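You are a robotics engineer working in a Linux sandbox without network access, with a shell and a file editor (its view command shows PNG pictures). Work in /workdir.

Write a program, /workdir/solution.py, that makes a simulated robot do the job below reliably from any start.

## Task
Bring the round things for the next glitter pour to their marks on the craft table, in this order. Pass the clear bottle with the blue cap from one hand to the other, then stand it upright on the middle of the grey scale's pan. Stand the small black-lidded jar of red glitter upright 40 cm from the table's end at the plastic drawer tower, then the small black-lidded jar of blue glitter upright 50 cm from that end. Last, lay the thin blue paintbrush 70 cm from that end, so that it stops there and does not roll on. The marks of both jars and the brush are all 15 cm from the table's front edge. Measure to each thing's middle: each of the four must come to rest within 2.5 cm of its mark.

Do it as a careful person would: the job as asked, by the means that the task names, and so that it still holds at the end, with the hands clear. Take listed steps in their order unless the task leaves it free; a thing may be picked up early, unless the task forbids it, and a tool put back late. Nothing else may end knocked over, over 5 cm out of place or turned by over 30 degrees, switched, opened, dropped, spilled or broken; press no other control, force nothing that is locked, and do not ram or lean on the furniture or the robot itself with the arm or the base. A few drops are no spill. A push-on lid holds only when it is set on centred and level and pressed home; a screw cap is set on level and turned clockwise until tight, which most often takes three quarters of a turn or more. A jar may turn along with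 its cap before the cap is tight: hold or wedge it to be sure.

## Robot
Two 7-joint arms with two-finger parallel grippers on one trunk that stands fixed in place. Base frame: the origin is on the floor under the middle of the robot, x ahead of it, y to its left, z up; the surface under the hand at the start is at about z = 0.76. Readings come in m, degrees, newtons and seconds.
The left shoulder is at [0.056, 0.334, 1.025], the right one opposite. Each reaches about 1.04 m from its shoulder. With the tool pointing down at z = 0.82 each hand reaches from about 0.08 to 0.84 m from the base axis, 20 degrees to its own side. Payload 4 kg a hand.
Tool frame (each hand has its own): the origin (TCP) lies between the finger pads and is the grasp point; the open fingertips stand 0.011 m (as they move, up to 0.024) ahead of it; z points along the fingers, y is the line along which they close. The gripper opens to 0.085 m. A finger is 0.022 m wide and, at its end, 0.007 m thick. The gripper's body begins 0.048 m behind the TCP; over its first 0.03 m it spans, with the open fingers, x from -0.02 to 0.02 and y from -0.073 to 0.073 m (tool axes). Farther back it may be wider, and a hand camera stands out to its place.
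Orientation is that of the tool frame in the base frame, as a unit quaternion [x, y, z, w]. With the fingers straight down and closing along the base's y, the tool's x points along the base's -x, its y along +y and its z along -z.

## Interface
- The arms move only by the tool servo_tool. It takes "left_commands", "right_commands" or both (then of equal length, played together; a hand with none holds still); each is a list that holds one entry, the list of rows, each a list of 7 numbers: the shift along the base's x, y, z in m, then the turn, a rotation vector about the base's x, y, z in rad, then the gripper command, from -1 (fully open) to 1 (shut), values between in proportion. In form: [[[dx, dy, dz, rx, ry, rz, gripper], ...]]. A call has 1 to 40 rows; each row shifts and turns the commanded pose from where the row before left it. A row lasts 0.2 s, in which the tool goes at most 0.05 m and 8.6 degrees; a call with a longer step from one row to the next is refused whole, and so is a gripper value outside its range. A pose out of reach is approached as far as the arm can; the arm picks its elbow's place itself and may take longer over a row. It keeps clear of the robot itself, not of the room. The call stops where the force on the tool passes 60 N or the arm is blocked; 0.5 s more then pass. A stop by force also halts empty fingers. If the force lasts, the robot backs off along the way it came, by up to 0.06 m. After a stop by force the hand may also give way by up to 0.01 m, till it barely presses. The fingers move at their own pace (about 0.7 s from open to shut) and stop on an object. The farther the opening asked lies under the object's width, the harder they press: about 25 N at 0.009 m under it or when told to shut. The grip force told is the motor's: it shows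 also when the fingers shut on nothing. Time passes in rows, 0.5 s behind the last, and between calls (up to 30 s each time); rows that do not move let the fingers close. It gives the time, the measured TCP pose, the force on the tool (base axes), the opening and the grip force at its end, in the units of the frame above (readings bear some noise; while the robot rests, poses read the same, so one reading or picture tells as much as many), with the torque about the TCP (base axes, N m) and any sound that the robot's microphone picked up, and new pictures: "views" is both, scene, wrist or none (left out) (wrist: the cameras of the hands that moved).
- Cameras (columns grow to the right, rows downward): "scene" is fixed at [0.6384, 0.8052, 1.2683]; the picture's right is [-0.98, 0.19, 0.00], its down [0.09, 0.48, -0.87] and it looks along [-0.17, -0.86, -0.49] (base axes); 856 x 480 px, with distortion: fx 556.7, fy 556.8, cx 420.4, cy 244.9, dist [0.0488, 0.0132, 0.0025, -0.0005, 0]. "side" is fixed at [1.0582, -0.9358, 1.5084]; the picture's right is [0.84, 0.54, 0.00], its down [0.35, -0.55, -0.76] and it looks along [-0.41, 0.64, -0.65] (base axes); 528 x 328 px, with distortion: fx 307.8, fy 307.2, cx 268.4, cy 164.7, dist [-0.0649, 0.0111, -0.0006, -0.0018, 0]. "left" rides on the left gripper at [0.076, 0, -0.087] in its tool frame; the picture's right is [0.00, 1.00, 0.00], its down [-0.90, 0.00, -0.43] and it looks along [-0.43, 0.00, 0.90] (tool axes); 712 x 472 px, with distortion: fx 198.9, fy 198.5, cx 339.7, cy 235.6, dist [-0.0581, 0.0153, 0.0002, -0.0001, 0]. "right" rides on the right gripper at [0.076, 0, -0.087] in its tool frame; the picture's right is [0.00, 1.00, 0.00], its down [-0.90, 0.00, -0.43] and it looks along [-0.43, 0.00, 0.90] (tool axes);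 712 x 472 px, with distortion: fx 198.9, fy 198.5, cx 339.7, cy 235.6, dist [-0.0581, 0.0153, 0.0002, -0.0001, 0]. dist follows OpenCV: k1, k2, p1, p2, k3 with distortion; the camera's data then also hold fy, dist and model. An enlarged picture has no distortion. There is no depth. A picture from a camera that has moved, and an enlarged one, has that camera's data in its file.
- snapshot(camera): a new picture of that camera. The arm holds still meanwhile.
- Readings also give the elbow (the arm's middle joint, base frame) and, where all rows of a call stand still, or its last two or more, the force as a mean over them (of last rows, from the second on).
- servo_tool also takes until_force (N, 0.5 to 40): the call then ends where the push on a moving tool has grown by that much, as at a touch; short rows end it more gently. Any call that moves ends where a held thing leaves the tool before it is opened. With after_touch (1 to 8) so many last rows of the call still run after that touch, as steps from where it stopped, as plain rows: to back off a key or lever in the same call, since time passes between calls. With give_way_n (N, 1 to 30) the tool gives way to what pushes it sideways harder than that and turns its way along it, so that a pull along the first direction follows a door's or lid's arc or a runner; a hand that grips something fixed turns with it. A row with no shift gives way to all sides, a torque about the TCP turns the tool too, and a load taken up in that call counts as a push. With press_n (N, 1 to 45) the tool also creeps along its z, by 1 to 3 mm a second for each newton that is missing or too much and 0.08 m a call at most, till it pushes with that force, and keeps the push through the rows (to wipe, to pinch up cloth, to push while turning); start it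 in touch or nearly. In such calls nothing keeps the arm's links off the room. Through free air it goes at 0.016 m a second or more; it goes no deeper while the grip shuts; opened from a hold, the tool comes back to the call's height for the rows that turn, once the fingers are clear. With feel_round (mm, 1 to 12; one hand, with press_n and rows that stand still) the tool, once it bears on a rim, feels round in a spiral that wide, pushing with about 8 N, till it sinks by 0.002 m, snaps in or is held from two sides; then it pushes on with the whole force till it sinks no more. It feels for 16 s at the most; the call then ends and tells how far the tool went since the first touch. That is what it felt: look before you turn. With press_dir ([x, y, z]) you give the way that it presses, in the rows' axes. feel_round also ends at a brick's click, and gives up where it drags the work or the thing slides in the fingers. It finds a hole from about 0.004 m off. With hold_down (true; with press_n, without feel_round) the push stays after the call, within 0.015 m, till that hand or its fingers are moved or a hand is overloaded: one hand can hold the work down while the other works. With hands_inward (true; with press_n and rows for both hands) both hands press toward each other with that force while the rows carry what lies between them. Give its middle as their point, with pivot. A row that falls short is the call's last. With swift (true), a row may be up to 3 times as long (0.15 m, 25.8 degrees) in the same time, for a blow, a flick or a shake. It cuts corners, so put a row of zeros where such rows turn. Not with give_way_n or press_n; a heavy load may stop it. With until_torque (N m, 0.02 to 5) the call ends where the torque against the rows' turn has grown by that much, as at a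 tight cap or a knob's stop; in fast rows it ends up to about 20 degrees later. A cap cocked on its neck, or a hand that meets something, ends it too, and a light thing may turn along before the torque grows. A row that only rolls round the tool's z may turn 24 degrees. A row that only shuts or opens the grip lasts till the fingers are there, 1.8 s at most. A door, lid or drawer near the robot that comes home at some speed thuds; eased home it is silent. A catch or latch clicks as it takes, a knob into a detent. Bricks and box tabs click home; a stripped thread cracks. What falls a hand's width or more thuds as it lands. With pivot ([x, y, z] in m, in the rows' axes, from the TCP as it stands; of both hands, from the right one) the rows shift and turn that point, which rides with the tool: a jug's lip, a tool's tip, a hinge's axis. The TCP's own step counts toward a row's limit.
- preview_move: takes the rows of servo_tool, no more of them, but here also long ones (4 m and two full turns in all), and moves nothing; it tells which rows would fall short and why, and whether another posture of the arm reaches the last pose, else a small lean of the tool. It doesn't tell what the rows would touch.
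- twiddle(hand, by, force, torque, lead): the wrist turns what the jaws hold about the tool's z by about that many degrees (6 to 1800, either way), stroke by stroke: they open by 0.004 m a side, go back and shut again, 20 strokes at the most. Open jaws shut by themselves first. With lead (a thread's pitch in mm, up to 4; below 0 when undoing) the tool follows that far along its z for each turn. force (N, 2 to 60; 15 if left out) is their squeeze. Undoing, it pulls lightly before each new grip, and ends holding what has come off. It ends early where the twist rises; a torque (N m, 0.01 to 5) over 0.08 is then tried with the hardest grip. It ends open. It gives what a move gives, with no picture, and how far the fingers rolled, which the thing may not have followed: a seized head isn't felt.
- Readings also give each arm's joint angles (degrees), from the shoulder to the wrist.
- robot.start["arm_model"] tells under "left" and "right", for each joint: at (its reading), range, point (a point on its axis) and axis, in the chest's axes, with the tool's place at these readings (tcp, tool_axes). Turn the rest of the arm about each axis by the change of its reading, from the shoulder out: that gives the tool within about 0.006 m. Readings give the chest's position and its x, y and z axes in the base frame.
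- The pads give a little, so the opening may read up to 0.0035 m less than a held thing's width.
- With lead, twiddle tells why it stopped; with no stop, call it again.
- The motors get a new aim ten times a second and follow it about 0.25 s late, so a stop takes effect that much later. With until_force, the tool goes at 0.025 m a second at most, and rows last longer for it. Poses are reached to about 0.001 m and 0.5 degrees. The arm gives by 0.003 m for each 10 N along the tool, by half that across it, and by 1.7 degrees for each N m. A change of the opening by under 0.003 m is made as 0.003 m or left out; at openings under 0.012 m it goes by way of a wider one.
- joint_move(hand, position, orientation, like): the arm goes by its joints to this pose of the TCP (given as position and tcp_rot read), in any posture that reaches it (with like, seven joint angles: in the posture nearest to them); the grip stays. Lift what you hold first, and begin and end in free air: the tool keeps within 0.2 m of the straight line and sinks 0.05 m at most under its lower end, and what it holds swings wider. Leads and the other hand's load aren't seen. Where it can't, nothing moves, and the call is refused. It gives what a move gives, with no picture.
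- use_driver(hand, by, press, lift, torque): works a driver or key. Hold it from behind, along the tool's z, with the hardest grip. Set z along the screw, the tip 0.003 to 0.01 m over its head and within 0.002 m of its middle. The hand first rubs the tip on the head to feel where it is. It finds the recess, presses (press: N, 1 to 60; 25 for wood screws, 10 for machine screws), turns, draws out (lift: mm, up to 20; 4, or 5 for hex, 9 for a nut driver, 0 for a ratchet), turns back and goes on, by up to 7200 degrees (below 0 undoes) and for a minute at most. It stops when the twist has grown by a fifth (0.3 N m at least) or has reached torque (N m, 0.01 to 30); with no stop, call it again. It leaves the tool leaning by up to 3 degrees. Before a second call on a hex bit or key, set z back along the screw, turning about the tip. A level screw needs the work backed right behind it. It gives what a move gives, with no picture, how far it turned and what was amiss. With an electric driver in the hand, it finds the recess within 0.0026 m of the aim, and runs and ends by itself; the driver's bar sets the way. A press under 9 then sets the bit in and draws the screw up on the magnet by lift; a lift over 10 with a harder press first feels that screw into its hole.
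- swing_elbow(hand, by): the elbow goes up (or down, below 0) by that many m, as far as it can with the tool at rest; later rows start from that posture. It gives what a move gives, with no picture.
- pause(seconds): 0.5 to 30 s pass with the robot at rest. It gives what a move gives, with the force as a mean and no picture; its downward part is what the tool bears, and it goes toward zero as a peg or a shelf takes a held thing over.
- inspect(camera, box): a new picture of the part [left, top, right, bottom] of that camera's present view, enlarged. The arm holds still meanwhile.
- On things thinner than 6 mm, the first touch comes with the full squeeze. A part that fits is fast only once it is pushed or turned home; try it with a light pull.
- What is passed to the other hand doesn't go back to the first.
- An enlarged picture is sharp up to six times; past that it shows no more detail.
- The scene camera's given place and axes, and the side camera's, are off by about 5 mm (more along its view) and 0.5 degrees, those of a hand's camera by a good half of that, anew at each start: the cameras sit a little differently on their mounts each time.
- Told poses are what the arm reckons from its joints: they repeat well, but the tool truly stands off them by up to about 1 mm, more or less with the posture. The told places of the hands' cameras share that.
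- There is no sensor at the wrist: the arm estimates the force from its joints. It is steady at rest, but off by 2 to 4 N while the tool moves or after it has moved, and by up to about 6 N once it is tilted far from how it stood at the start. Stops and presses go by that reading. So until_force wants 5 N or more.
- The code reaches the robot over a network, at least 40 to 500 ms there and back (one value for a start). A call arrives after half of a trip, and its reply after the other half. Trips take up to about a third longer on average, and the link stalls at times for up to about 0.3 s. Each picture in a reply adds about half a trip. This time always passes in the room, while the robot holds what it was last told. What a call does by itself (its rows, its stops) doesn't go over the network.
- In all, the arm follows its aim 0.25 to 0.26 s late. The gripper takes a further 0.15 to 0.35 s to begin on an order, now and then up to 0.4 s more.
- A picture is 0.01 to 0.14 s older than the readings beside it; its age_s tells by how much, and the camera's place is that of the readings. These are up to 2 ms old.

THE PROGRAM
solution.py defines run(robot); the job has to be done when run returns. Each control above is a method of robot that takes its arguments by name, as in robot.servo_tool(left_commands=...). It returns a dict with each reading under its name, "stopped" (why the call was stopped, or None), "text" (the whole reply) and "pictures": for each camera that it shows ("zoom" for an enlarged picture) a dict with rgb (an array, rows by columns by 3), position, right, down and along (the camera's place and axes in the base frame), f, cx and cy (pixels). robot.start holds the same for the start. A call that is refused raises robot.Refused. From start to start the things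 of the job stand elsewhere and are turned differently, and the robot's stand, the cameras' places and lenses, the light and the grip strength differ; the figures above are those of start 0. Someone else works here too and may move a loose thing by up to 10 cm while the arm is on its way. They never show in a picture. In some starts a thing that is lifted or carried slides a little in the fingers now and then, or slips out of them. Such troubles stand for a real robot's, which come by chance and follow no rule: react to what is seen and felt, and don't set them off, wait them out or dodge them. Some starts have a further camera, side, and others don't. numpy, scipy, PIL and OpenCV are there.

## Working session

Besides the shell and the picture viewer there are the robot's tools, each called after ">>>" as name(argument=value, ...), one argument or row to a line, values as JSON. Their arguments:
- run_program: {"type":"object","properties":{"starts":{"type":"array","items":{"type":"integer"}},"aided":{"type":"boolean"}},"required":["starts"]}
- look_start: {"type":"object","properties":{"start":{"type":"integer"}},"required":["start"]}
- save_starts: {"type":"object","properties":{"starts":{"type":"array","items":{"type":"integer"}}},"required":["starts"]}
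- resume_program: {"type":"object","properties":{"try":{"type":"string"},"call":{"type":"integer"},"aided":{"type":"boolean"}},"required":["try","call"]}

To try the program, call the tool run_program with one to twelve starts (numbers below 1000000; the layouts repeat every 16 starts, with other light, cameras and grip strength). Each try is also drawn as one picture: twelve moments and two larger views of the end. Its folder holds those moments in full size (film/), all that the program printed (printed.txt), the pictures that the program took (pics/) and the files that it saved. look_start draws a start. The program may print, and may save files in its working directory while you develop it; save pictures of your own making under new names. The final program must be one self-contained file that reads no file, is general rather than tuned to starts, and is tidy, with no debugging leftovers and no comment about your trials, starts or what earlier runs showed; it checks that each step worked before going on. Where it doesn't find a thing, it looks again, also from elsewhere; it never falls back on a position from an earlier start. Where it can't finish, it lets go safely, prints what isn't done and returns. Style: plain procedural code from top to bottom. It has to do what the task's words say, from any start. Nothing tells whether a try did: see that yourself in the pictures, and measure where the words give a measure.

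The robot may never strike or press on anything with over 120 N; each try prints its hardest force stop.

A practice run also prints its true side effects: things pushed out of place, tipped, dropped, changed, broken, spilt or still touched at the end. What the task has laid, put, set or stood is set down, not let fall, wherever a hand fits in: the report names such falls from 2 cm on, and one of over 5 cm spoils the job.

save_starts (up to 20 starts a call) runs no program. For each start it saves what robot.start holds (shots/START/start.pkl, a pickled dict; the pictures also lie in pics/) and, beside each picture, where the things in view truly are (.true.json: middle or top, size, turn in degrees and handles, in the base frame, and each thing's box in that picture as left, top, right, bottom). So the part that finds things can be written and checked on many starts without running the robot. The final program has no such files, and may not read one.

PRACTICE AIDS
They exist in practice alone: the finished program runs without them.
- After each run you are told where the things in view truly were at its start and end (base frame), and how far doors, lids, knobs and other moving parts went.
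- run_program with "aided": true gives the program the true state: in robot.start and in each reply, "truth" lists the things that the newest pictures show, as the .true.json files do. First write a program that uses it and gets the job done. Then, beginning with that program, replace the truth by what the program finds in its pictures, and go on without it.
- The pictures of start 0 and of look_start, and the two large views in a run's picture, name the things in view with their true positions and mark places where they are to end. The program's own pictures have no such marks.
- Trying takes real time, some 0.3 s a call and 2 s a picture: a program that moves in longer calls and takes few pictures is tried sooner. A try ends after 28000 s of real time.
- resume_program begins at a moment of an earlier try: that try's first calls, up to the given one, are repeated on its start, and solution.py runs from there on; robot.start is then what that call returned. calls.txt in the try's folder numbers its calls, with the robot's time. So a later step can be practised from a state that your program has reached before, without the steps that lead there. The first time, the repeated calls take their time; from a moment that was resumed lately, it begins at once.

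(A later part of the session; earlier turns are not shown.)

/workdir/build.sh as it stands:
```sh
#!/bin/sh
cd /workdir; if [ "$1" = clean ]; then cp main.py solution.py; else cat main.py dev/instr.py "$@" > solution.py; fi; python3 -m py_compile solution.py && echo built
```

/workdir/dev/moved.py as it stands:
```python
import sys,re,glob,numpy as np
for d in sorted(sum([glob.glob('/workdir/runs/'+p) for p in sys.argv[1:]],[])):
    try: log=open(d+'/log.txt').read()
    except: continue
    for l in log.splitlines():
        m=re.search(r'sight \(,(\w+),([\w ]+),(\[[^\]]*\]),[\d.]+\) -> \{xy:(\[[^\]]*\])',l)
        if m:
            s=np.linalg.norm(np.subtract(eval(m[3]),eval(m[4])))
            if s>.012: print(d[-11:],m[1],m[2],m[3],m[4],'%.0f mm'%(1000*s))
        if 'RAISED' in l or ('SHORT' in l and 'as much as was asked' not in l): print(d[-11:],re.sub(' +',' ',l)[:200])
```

>>> run_program(
  starts=[12,1,3,4,5,6],
  aided=true,
)

```text
start 12: the program ran to its end; ended at 281 s after 163 calls; force stops 0; side effects: none; picture: runs/012_start12/film.png
truly, at the start (base frame, m): resin bottle middle [0.659, -0.169, 0.834], turned 87.0 degrees; kitchen scale pan top [0.813, 0.22, 0.778], turned -90.0 degrees; red glitter jar middle [0.67, 0.03, 0.784], turned -90.0 degrees; table front strip top [0.54, -0.25, 0.76], turned -90.0 degrees; blue glitter jar middle [0.67, -0.08, 0.784], turned -90.0 degrees; art brush middle [0.576, -0.314, 0.765], turned -90.0 degrees; lid middle [0.62, 0.34, 0.806], turned -90.0 degrees; silver glitter jar middle [0.62, 0.34, 0.784], turned -90.0 degrees; lid middle [0.67, 0.03, 0.806], turned -90.0 degrees; kitchen scale tare button middle [0.709, 0.165, 0.779], slid to -0.0 (shut 0.0, open 0.002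); kitchen scale middle [0.795, 0.22, 0.769], turned -90.0 degrees; lid middle [0.67, -0.08, 0.806], turned -90.0 degrees; mixing cup middle [0.75, 0.4, 0.803], turned -90.0 degrees; stir stick middle [0.534, 0.482, 0.761], turned -94.0 degrees; stir stick middle [0.598, 0.482, 0.761], turned -92.0 degrees; stir stick middle [0.566, 0.49, 0.761], turned -89.0 degrees
truly, at the end (base frame, m): resin bottle middle [0.812, 0.219, 0.852], turned -99.0 degrees; kitchen scale pan top [0.813, 0.22, 0.778], turned -90.0 degrees; red glitter jar middle [0.557, 0.252, 0.784], turned -94.0 degrees; table front strip top [0.54, -0.25, 0.76], turned -90.0 degrees; blue glitter jar middle [0.559, 0.152, 0.784], turned -86.0 degrees; art brush middle [0.559, -0.049, 0.765], turned -90.0 degrees; lid middle [0.557, 0.252, 0.806], turned -94.0 degrees; lid middle [0.62, 0.34, 0.806], turned -90.0 degrees; silver glitter jar middle [0.62, 0.34, 0.784], turned -90.0 degrees; stir stick middle [0.534, 0.482, 0.761], turned -94.0 degrees; lid middle [0.559, 0.152, 0.806], turned -86.0 degrees; timer dial middle [0.465, 0.59, 0.808], turned to 0.0 degrees (shut 0.0, open 355.0); stir stick middle [0.566, 0.49, 0.761], turned -89.0 degrees; stir stick middle [0.598, 0.482, 0.761], turned -92.0 degrees; kitchen timer middle [0.465, 0.59, 0.777], turned -90.0 degrees; stir stick middle [0.63, 0.49, 0.761], turned -87.0 degrees
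truly, parts that move: kitchen scale tare button slides from 0 (shut) to 2 (open) mm: -0 at the start, -0 to -0 on the way, -0 at the end; timer dial turns from 0 (shut) to 355 (open) degrees: 0 at the start, 0 to 0 on the way, 0 at the end; letter mould left edge turns from 0 (shut) to 80 (open) degrees: 0 at the start, 0 to 0 on the way, 0 at the end; charm mould left edge turns from 0 (shut) to 80 (open) degrees: 0 at the start, 0 to 0 on the way, 0 at the end; letter mould right edge turns from 0 (shut) to 80 (open) degrees: 0 at the start, 0 to 0 on the way, 0 at the end; charm mould right edge turns from 0 (shut) to 80 (open) degrees: -0 at the start, -0 to -0 on the way, -0 at the end
faults [('offset', 'bottle', 'left', 0, (0.016, 0.0))]
Setback with the bottle: it has come to rest 21 mm from its mark.
The bottle is 0 mm from its mark.
The red jar is 0 mm from its mark.
The blue jar is 1 mm from its mark.
The brush is 1 mm from its mark.
All four things are at their marks.

start 1: the program ran to its end; ended at 271 s after 184 calls; force stops 0; side effects: none; picture: runs/012_start1/film.png
truly, at the start (base frame, m): resin bottle middle [0.491, -0.306, 0.834], turned -145.0 degrees; kitchen scale pan top [0.713, 0.32, 0.778], turned -90.0 degrees; red glitter jar middle [0.57, 0.13, 0.784], turned -90.0 degrees; table front strip top [0.44, -0.15, 0.76], turned -90.0 degrees; blue glitter jar middle [0.57, 0.02, 0.784], turned -90.0 degrees; art brush middle [0.42, -0.228, 0.765], turned -90.0 degrees; kitchen scale tare button middle [0.609, 0.265, 0.779], slid to -0.0 (shut 0.0, open 0.002); lid middle [0.57, 0.13, 0.806], turned -90.0 degrees; lid middle [0.52, 0.44, 0.806], turned -90.0 degrees; lid middle [0.491, -0.306, 0.903],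 turned -145.0 degrees; kitchen scale middle [0.695, 0.32, 0.769], turned -90.0 degrees; silver glitter jar middle [0.52, 0.44, 0.784], turned -90.0 degrees; lid middle [0.57, 0.02, 0.806], turned -90.0 degrees; letter mould left edge middle [0.693, 0.116, 0.765], turned to 0.0 degrees (shut 0.0, open 80.0); mixing cup middle [0.65, 0.5, 0.803], turned -90.0 degrees; lid middle [0.87, 0.22, 0.903], turned -90.0 degrees
truly, at the end (base frame, m): resin bottle middle [0.712, 0.319, 0.852], turned 31.0 degrees; kitchen scale pan top [0.713, 0.32, 0.778], turned -90.0 degrees; red glitter jar middle [0.457, 0.353, 0.784], turned -125.0 degrees; table front strip top [0.44, -0.15, 0.76], turned -90.0 degrees; blue glitter jar middle [0.458, 0.252, 0.784], turned -89.0 degrees; art brush middle [0.458, 0.049, 0.765], turned -90.0 degrees; lid middle [0.457, 0.353, 0.806], turned -125.0 degrees; lid middle [0.52, 0.44, 0.806], turned -90.0 degrees; lid middle [0.712, 0.319, 0.921], turned 31.0 degrees; lid middle [0.458, 0.252, 0.806], turned -89.0 degrees; silver glitter jar middle [0.52, 0.44, 0.784], turned -90.0 degrees; kitchen scale tare button middle [0.609, 0.265, 0.779], slid to -0.0 (shut 0.0, open 0.002); mixing cup middle [0.65, 0.5, 0.803], turned -90.0 degrees; coaster mould middle [0.65, -0.435, 0.768], turned -90.0 degrees; kitchen scale middle [0.695, 0.32, 0.769], turned -90.0 degrees; stir stick middle [0.498, 0.582, 0.761], turned -92.0 degrees
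truly, parts that move: kitchen scale tare button slides from 0 (shut) to 2 (open) mm: -0 at the start, -0 to -0 on the way, -0 at the end; letter mould left edge turns from 0 (shut) to 80 (open) degrees: 0 at the start, 0 to 0 on the way, 0 at the end; timer dial turns from 0 (shut) to 355 (open) degrees: 0 at the start, 0 to 0 on the way, 0 at the end; letter mould right edge turns from 0 (shut) to 80 (open) degrees: 0 at the start, 0 to 0 on the way, 0 at the end; charm mould right edge turns from 0 (shut) to 80 (open) degrees: -0 at the start, -0 to -0 on the way, -0 at the end; charm mould left edge turns from 0 (shut) to 80 (open) degrees: 0 at the start, 0 to 0 on the way, 0 at the end
faults [('offset', 'bottle', 'left', 0, (-0.01, 0.015)), ('offset', 'red jar', 'left', None, (0.0, -0.04))]
Setback with the bottle: it has come to rest 15 mm from its mark.
The bottle is 1 mm from its mark.
Setback with the red jar: it has come to rest 41 mm from its mark.
The red jar is 1 mm from its mark.
The blue jar is 2 mm from its mark.
The brush is 1 mm from its mark.
All four things are at their marks.

start 3: the program ran to its end; ended at 282 s after 157 calls; force stops 0; side effects: none; picture: runs/012_start3/film.png
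truly, at the start (base frame, m): resin bottle middle [0.448, -0.201, 0.834], turned -164.0 degrees; kitchen scale pan top [0.813, 0.32, 0.778], turned -90.0 degrees; red glitter jar middle [0.67, 0.13, 0.784], turned -90.0 degrees; table front strip top [0.54, -0.15, 0.76], turned -90.0 degrees; blue glitter jar middle [0.67, 0.02, 0.784], turned -90.0 degrees; art brush middle [0.578, -0.195, 0.765], turned -90.0 degrees; lid middle [0.448, -0.201, 0.903], turned -164.0 degrees; lid middle [0.62, 0.44, 0.806], turned -90.0 degrees; silver glitter jar middle [0.62, 0.44, 0.784], turned -90.0 degrees; lid middle [0.67, 0.13, 0.806], turned -90.0 degrees; kitchen scale tare button middle [0.709, 0.265, 0.779], slid to -0.0 (shut 0.0, open 0.002); lid middle [0.67, 0.02, 0.806], turned -90.0 degrees; stir stick middle [0.534, 0.582, 0.761], turned -94.0 degrees; stir stick middle [0.566, 0.59, 0.761], turned -89.0 degrees; stir stick middle [0.598, 0.582, 0.761], turned -92.0 degrees; mixing cup middle [0.75, 0.5, 0.803], turned -90.0 degrees
truly, at the end (base frame, m): resin bottle middle [0.811, 0.323, 0.852], turned -61.0 degrees; kitchen scale pan top [0.813, 0.32, 0.778], turned -90.0 degrees; red glitter jar middle [0.56, 0.35, 0.784], turned -101.0 degrees; table front strip top [0.54, -0.15, 0.76], turned -90.0 degrees; blue glitter jar middle [0.559, 0.251, 0.784], turned -92.0 degrees; art brush middle [0.559, 0.045, 0.765], turned -90.0 degrees; lid middle [0.56, 0.35, 0.806], turned -101.0 degrees; lid middle [0.559, 0.251, 0.806], turned -92.0 degrees; lid middle [0.62, 0.44, 0.806], turned -90.0 degrees; silver glitter jar middle [0.62, 0.44, 0.784], turned -90.0 degrees; lid middle [0.811, 0.323, 0.921], turned -61.0 degrees; stir stick middle [0.534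, 0.582, 0.761], turned -94.0 degrees; kitchen scale tare button middle [0.709, 0.265, 0.779], slid to -0.0 (shut 0.0, open 0.002); stir stick middle [0.566, 0.59, 0.761], turned -89.0 degrees; stir stick middle [0.598, 0.582, 0.761], turned -92.0 degrees; mixing cup middle [0.75, 0.5, 0.803], turned -90.0 degrees
truly, parts that move: kitchen scale tare button slides from 0 (shut) to 2 (open) mm: -0 at the start, -0 to -0 on the way, -0 at the end; timer dial turns from 0 (shut) to 355 (open) degrees: 0 at the start, 0 to 0 on the way, 0 at the end; letter mould left edge turns from 0 (shut) to 80 (open) degrees: 0 at the start, 0 to 0 on the way, 0 at the end; letter mould right edge turns from 0 (shut) to 80 (open) degrees: 0 at the start, 0 to 0 on the way, 0 at the end; charm mould right edge turns from 0 (shut) to 80 (open) degrees: -0 at the start, -0 to -0 on the way, -0 at the end; charm mould left edge turns from 0 (shut) to 80 (open) degrees: 0 at the start, 0 to 0 on the way, 0 at the end
faults [('drop', 'bottle', 'left', -55, 0.5)]
Setback with the bottle: it has slipped (injected).
The bottle is 6 mm from its mark.
The red jar is 1 mm from its mark.
The blue jar is 2 mm from its mark.
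The brush is 1 mm from its mark.
All four things are at their marks.

start 4: the program ran to its end; ended at 267 s after 159 calls; force stops 0; side effects: none; picture: runs/012_start4/film.png
truly, at the start (base frame, m): resin bottle middle [0.406, -0.238, 0.834], turned -59.0 degrees; kitchen scale pan top [0.713, 0.22, 0.778], turned -90.0 degrees; red glitter jar middle [0.57, 0.03, 0.784], turned -90.0 degrees; table front strip top [0.44, -0.25, 0.76], turned -90.0 degrees; blue glitter jar middle [0.57, -0.08, 0.784], turned -90.0 degrees; art brush middle [0.498, -0.312, 0.765], turned -90.0 degrees; lid middle [0.406, -0.238, 0.903], turned -59.0 degrees; lid middle [0.52, 0.34, 0.806], turned -90.0 degrees; kitchen scale tare button middle [0.609, 0.165, 0.779], slid to -0.0 (shut 0.0, open 0.002); silver glitter jar middle [0.52, 0.34, 0.784], turned -90.0 degrees; lid middle [0.57, 0.03, 0.806], turned -90.0 degrees; kitchen scale middle [0.695, 0.22, 0.769], turned -90.0 degrees; mixing cup middle [0.65, 0.4, 0.803], turned -90.0 degrees; lid middle [0.57, -0.08, 0.806], turned -90.0 degrees; stir stick middle [0.498, 0.482, 0.761], turned -92.0 degrees; stir stick middle [0.434, 0.482, 0.761], turned -94.0 degrees
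truly, at the end (base frame, m): resin bottle middle [0.707, 0.216, 0.852], turned 79.0 degrees; kitchen scale pan top [0.713, 0.22, 0.778], turned -90.0 degrees; red glitter jar middle [0.458, 0.255, 0.784], turned -89.0 degrees; table front strip top [0.44, -0.25, 0.76], turned -90.0 degrees; blue glitter jar middle [0.458, 0.155, 0.784], turned -81.0 degrees; art brush middle [0.459, -0.048, 0.765], turned -90.0 degrees; lid middle [0.52, 0.34, 0.806], turned -90.0 degrees; lid middle [0.458, 0.255, 0.806], turned -89.0 degrees; silver glitter jar middle [0.52, 0.34, 0.784], turned -90.0 degrees; lid middle [0.707, 0.216, 0.921], turned 79.0 degrees; mixing cup middle [0.65, 0.4, 0.803], turned -90.0 degrees; lid middle [0.458, 0.155, 0.806], turned -81.0 degrees; stir stick middle [0.498, 0.482, 0.761], turned -92.0 degrees; stir stick middle [0.434, 0.482, 0.761], turned -94.0 degrees; stir stick middle [0.466, 0.49, 0.761], turned -89.0 degrees; stir stick middle [0.53, 0.49, 0.761], turned -87.0 degrees
truly, parts that move: kitchen scale tare button slides from 0 (shut) to 2 (open) mm: -0 at the start, -0 to -0 on the way, -0 at the end; timer dial turns from 0 (shut) to 355 (open) degrees: 0 at the start, 0 to 0 on the way, 0 at the end; letter mould left edge turns from 0 (shut) to 80 (open) degrees: 0 at the start, 0 to 0 on the way, 0 at the end; charm mould left edge turns from 0 (shut) to 80 (open) degrees: 0 at the start, 0 to 0 on the way, 0 at the end; charm mould right edge turns from 0 (shut) to 80 (open) degrees: -0 at the start, -0 to -0 on the way, -0 at the end; letter mould right edge turns from 0 (shut) to 80 (open) degrees: 0 at the start, 0 to 0 on the way, 0 at the end
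faults [('drop', 'bottle', 'left', -38, 1.0)]
Setback with the bottle: it has slipped (injected).
The bottle is 6 mm from its mark.
The red jar is 0 mm from its mark.
The blue jar is 1 mm from its mark.
The brush is 1 mm from its mark.
All four things are at their marks.

start 5: the program ran to its end; ended at 238 s after 154 calls; force stops 0; side effects: none; picture: runs/012_start5/film.png
truly, at the start (base frame, m): resin bottle middle [0.563, -0.239, 0.834], turned -75.0 degrees; kitchen scale pan top [0.713, 0.27, 0.778], turned -90.0 degrees; red glitter jar middle [0.57, 0.08, 0.784], turned -90.0 degrees; table front strip top [0.44, -0.2, 0.76], turned -90.0 degrees; blue glitter jar middle [0.57, -0.03, 0.784], turned -90.0 degrees; art brush middle [0.484, -0.275, 0.765], turned -90.0 degrees; lid middle [0.563, -0.239, 0.903], turned -75.0 degrees; lid middle [0.52, 0.39, 0.806], turned -90.0 degrees; silver glitter jar middle [0.52, 0.39, 0.784], turned -90.0 degrees; kitchen scale tare button middle [0.609, 0.215, 0.779], slid to -0.0 (shut 0.0, open 0.002); lid middle [0.57, 0.08, 0.806], turned -90.0 degrees; lid middle [0.57, -0.03, 0.806], turned -90.0 degrees; kitchen scale middle [0.695, 0.27, 0.769], turned -90.0 degrees; mixing cup middle [0.65, 0.45, 0.803], turned -90.0 degrees; stir stick middle [0.498, 0.532, 0.761], turned -92.0 degrees; stir stick middle [0.434, 0.532, 0.761], turned -94.0 degrees
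truly, at the end (base frame, m): resin bottle middle [0.714, 0.268, 0.852], turned 84.0 degrees; kitchen scale pan top [0.713, 0.27, 0.778], turned -90.0 degrees; red glitter jar middle [0.458, 0.3, 0.784], turned -93.0 degrees; table front strip top [0.44, -0.2, 0.76], turned -90.0 degrees; blue glitter jar middle [0.458, 0.2, 0.784], turned -84.0 degrees; art brush middle [0.457, 0.0, 0.765], turned -90.0 degrees; lid middle [0.52, 0.39, 0.806], turned -90.0 degrees; lid middle [0.458, 0.3, 0.806], turned -93.0 degrees; lid middle [0.714, 0.268, 0.921], turned 84.0 degrees; silver glitter jar middle [0.52, 0.39, 0.784], turned -90.0 degrees; lid middle [0.458, 0.2, 0.806], turned -84.0 degrees; mixing cup middle [0.65, 0.45, 0.803], turned -90.0 degrees; kitchen scale tare button middle [0.609, 0.215, 0.779], slid to -0.0 (shut 0.0, open 0.002); stir stick middle [0.498, 0.532, 0.761], turned -92.0 degrees; stir stick middle [0.434, 0.532, 0.761], turned -94.0 degrees; stir stick middle [0.466, 0.54, 0.761], turned -89.0 degrees
truly, parts that move: kitchen scale tare button slides from 0 (shut) to 2 (open) mm: -0 at the start, -0 to -0 on the way, -0 at the end; timer dial turns from 0 (shut) to 355 (open) degrees: 0 at the start, 0 to 0 on the way, 0 at the end; letter mould left edge turns from 0 (shut) to 80 (open) degrees: 0 at the start, 0 to 0 on the way, 0 at the end; charm mould right edge turns from 0 (shut) to 80 (open) degrees: -0 at the start, -0 to -0 on the way, -0 at the end; charm mould left edge turns from 0 (shut) to 80 (open) degrees: 0 at the start, 0 to 0 on the way, 0 at the end; letter mould right edge turns from 0 (shut) to 80 (open) degrees: 0 at the start, 0 to 0 on the way, 0 at the end
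faults [('drop', 'bottle', 'left', -22, 1.0)]
Setback with the bottle: it has slipped (injected).
The bottle is 4 mm from its mark.
The red jar is 1 mm from its mark.
The blue jar is 0 mm from its mark.
The brush is 2 mm from its mark.
All four things are at their marks.

start 6: the program ran to its end; ended at 331 s after 201 calls; force stops 0; side effects: none; picture: runs/012_start6/film.png
truly, at the start (base frame, m): resin bottle middle [0.604, -0.124, 0.834], turned -32.0 degrees; kitchen scale pan top [0.813, 0.27, 0.778], turned -90.0 degrees; red glitter jar middle [0.67, 0.08, 0.784], turned -90.0 degrees; table front strip top [0.54, -0.2, 0.76], turned -90.0 degrees; blue glitter jar middle [0.67, -0.03, 0.784], turned -90.0 degrees; art brush middle [0.544, -0.244, 0.765], turned -90.0 degrees; lid middle [0.604, -0.124, 0.903], turned -32.0 degrees; lid middle [0.62, 0.39, 0.806], turned -90.0 degrees; silver glitter jar middle [0.62, 0.39, 0.784], turned -90.0 degrees; lid middle [0.67, 0.08, 0.806], turned -90.0 degrees; kitchen scale tare button middle [0.709, 0.215, 0.779], slid to -0.0 (shut 0.0, open 0.002); stir stick middle [0.534, 0.532, 0.761], turned -94.0 degrees; lid middle [0.67, -0.03, 0.806], turned -90.0 degrees; kitchen scale middle [0.795, 0.27, 0.769], turned -90.0 degrees; stir stick middle [0.566, 0.54, 0.761], turned -89.0 degrees; mixing cup middle [0.75, 0.45, 0.803], turned -90.0 degrees
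truly, at the end (base frame, m): resin bottle middle [0.817, 0.27, 0.852], turned 160.0 degrees; kitchen scale pan top [0.813, 0.27, 0.778], turned -90.0 degrees; red glitter jar middle [0.558, 0.305, 0.784], turned -111.0 degrees; table front strip top [0.54, -0.2, 0.76], turned -90.0 degrees; blue glitter jar middle [0.558, 0.204, 0.784], turned -97.0 degrees; art brush middle [0.558, 0.002, 0.765], turned -90.0 degrees; lid middle [0.558, 0.305, 0.806], turned -111.0 degrees; lid middle [0.62, 0.39, 0.806], turned -90.0 degrees; lid middle [0.558, 0.204, 0.806], turned -97.0 degrees; silver glitter jar middle [0.62, 0.39, 0.784], turned -90.0 degrees; stir stick middle [0.534, 0.532, 0.761], turned -94.0 degrees; stir stick middle [0.566, 0.54, 0.761], turned -89.0 degrees; stir stick middle [0.598, 0.532, 0.761], turned -92.0 degrees; timer dial middle [0.465, 0.64, 0.808], turned to 0.0 degrees (shut 0.0, open 355.0); lid middle [0.817, 0.27, 0.921], turned 160.0 degrees; stir stick middle [0.63, 0.54, 0.761], turned -87.0 degrees
truly, parts that move: kitchen scale tare button slides from 0 (shut) to 2 (open) mm: -0 at the start, -0 to -0 on the way, -0 at the end; timer dial turns from 0 (shut) to 355 (open) degrees: 0 at the start, 0 to 0 on the way, 0 at the end; letter mould left edge turns from 0 (shut) to 80 (open) degrees: 0 at the start, 0 to 0 on the way, 0 at the end; charm mould left edge turns from 0 (shut) to 80 (open) degrees: 0 at the start, 0 to 0 on the way, 0 at the end; letter mould right edge turns from 0 (shut) to 80 (open) degrees: 0 at the start, 0 to 0 on the way, 0 at the end; charm mould right edge turns from 0 (shut) to 80 (open) degrees: -0 at the start, -0 to -0 on the way, -0 at the end
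faults [('drop', 'bottle', 'right', None, 0.5), ('drop', 'red jar', 'left', None, 0.5), ('drop', 'blue jar', 'left', None, 0.6)]
Setback with the bottle: it has slipped (injected).
The bottle is 6 mm from its mark.
Setback with the red jar: it has slipped (injected).
The red jar is 2 mm from its mark.
Setback with the blue jar: it has slipped (injected).
The blue jar is 1 mm from its mark.
The brush is 1 mm from its mark.
All four things are at their marks.
```

```bash
cd /workdir && grep -A22 FAULT runs/012_start4/log.txt | sed 's/  */ /g; s/ F \[[^]]*\]//; s/ j \[[^]]*\]//' | cut -c1-130; sed -i "s/ or 'SHORT' in l/ or ('SHORT' in l and 'as much as was asked' not in l)/" dev/moved.py; ./build.sh
```

```text
FAULT drop bottle [0.5702 0.2169 0.8468]
89.1 set_opening left [0.57 0.217 0.847] [-38. 20.] w 0.0852 
91.4 move left [0.515 0.259 0.876] [-38. 20.] w 0.0852 
92.8 move left [0.516 0.259 1.001] [-38. 20.] w 0.0852 
94.3 move right [ 0.47 -0.361 1.08 ] [157. 90.] w 0.0608 
95.6 move left [0.515 0.259 1.08 ] [-38. 20.] w 0.0852 
107.2 move left [0.47 0.36 1.08] [-156. 90.] w 0.0852 
108.8 move left [0.51 0.217 1.079] [-174. 90.] w 0.0852 
 search (,left,bottle) -> {xy:[0.5495, 0.2232],foot:0.760,kind:bottle}
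112.4 set_opening left [0.511 0.217 1.08 ] [-174. 90.] w 0.0704 
117.3 move left [0.55 0.224 1.022] [-13. 78.] w 0.0704 
118.1 move left [0.549 0.224 0.999] [-13. 78.] w 0.0704 
119.0 move left [0.55 0.222 1. ] [-13. 79.] w 0.0704 
 sight (,left,bottle,[0.5495, 0.2232],0.130) -> {xy:[0.5545, 0.2262],foot:0.760,kind:bottle}
120.9 move left [0.554 0.227 0.945] [-12. 78.] w 0.0704 
 sight (,left,bottle,[0.5545, 0.2262],0.130) -> {xy:[0.5535, 0.2252],foot:0.760,kind:bottle}
123.4 move left [0.554 0.225 0.912] [-12. 78.] w 0.0704 
 sight (,left,bottle,[0.5535, 0.2252],0.130) -> {xy:[0.5525, 0.2252],foot:0.760,kind:bottle}
125.5 set_opening left [0.554 0.225 0.913] [-12. 78.] w 0.0308 
126.8 move left [0.554 0.226 0.945] [-12. 78.] w 0.0308 
128.3 move right [ 0.47 -0.225 1.08 ] [174. 90.] w 0.0608 
 find_scale (<pic>,[0.7102, 0.2161],0.130) -> ([0.7122, 0.2191],0)
 route (,[0.5538, 0.2253],[0.5102, 0.2161],0.074) -> ([0.5102, 0.2161])
built
```

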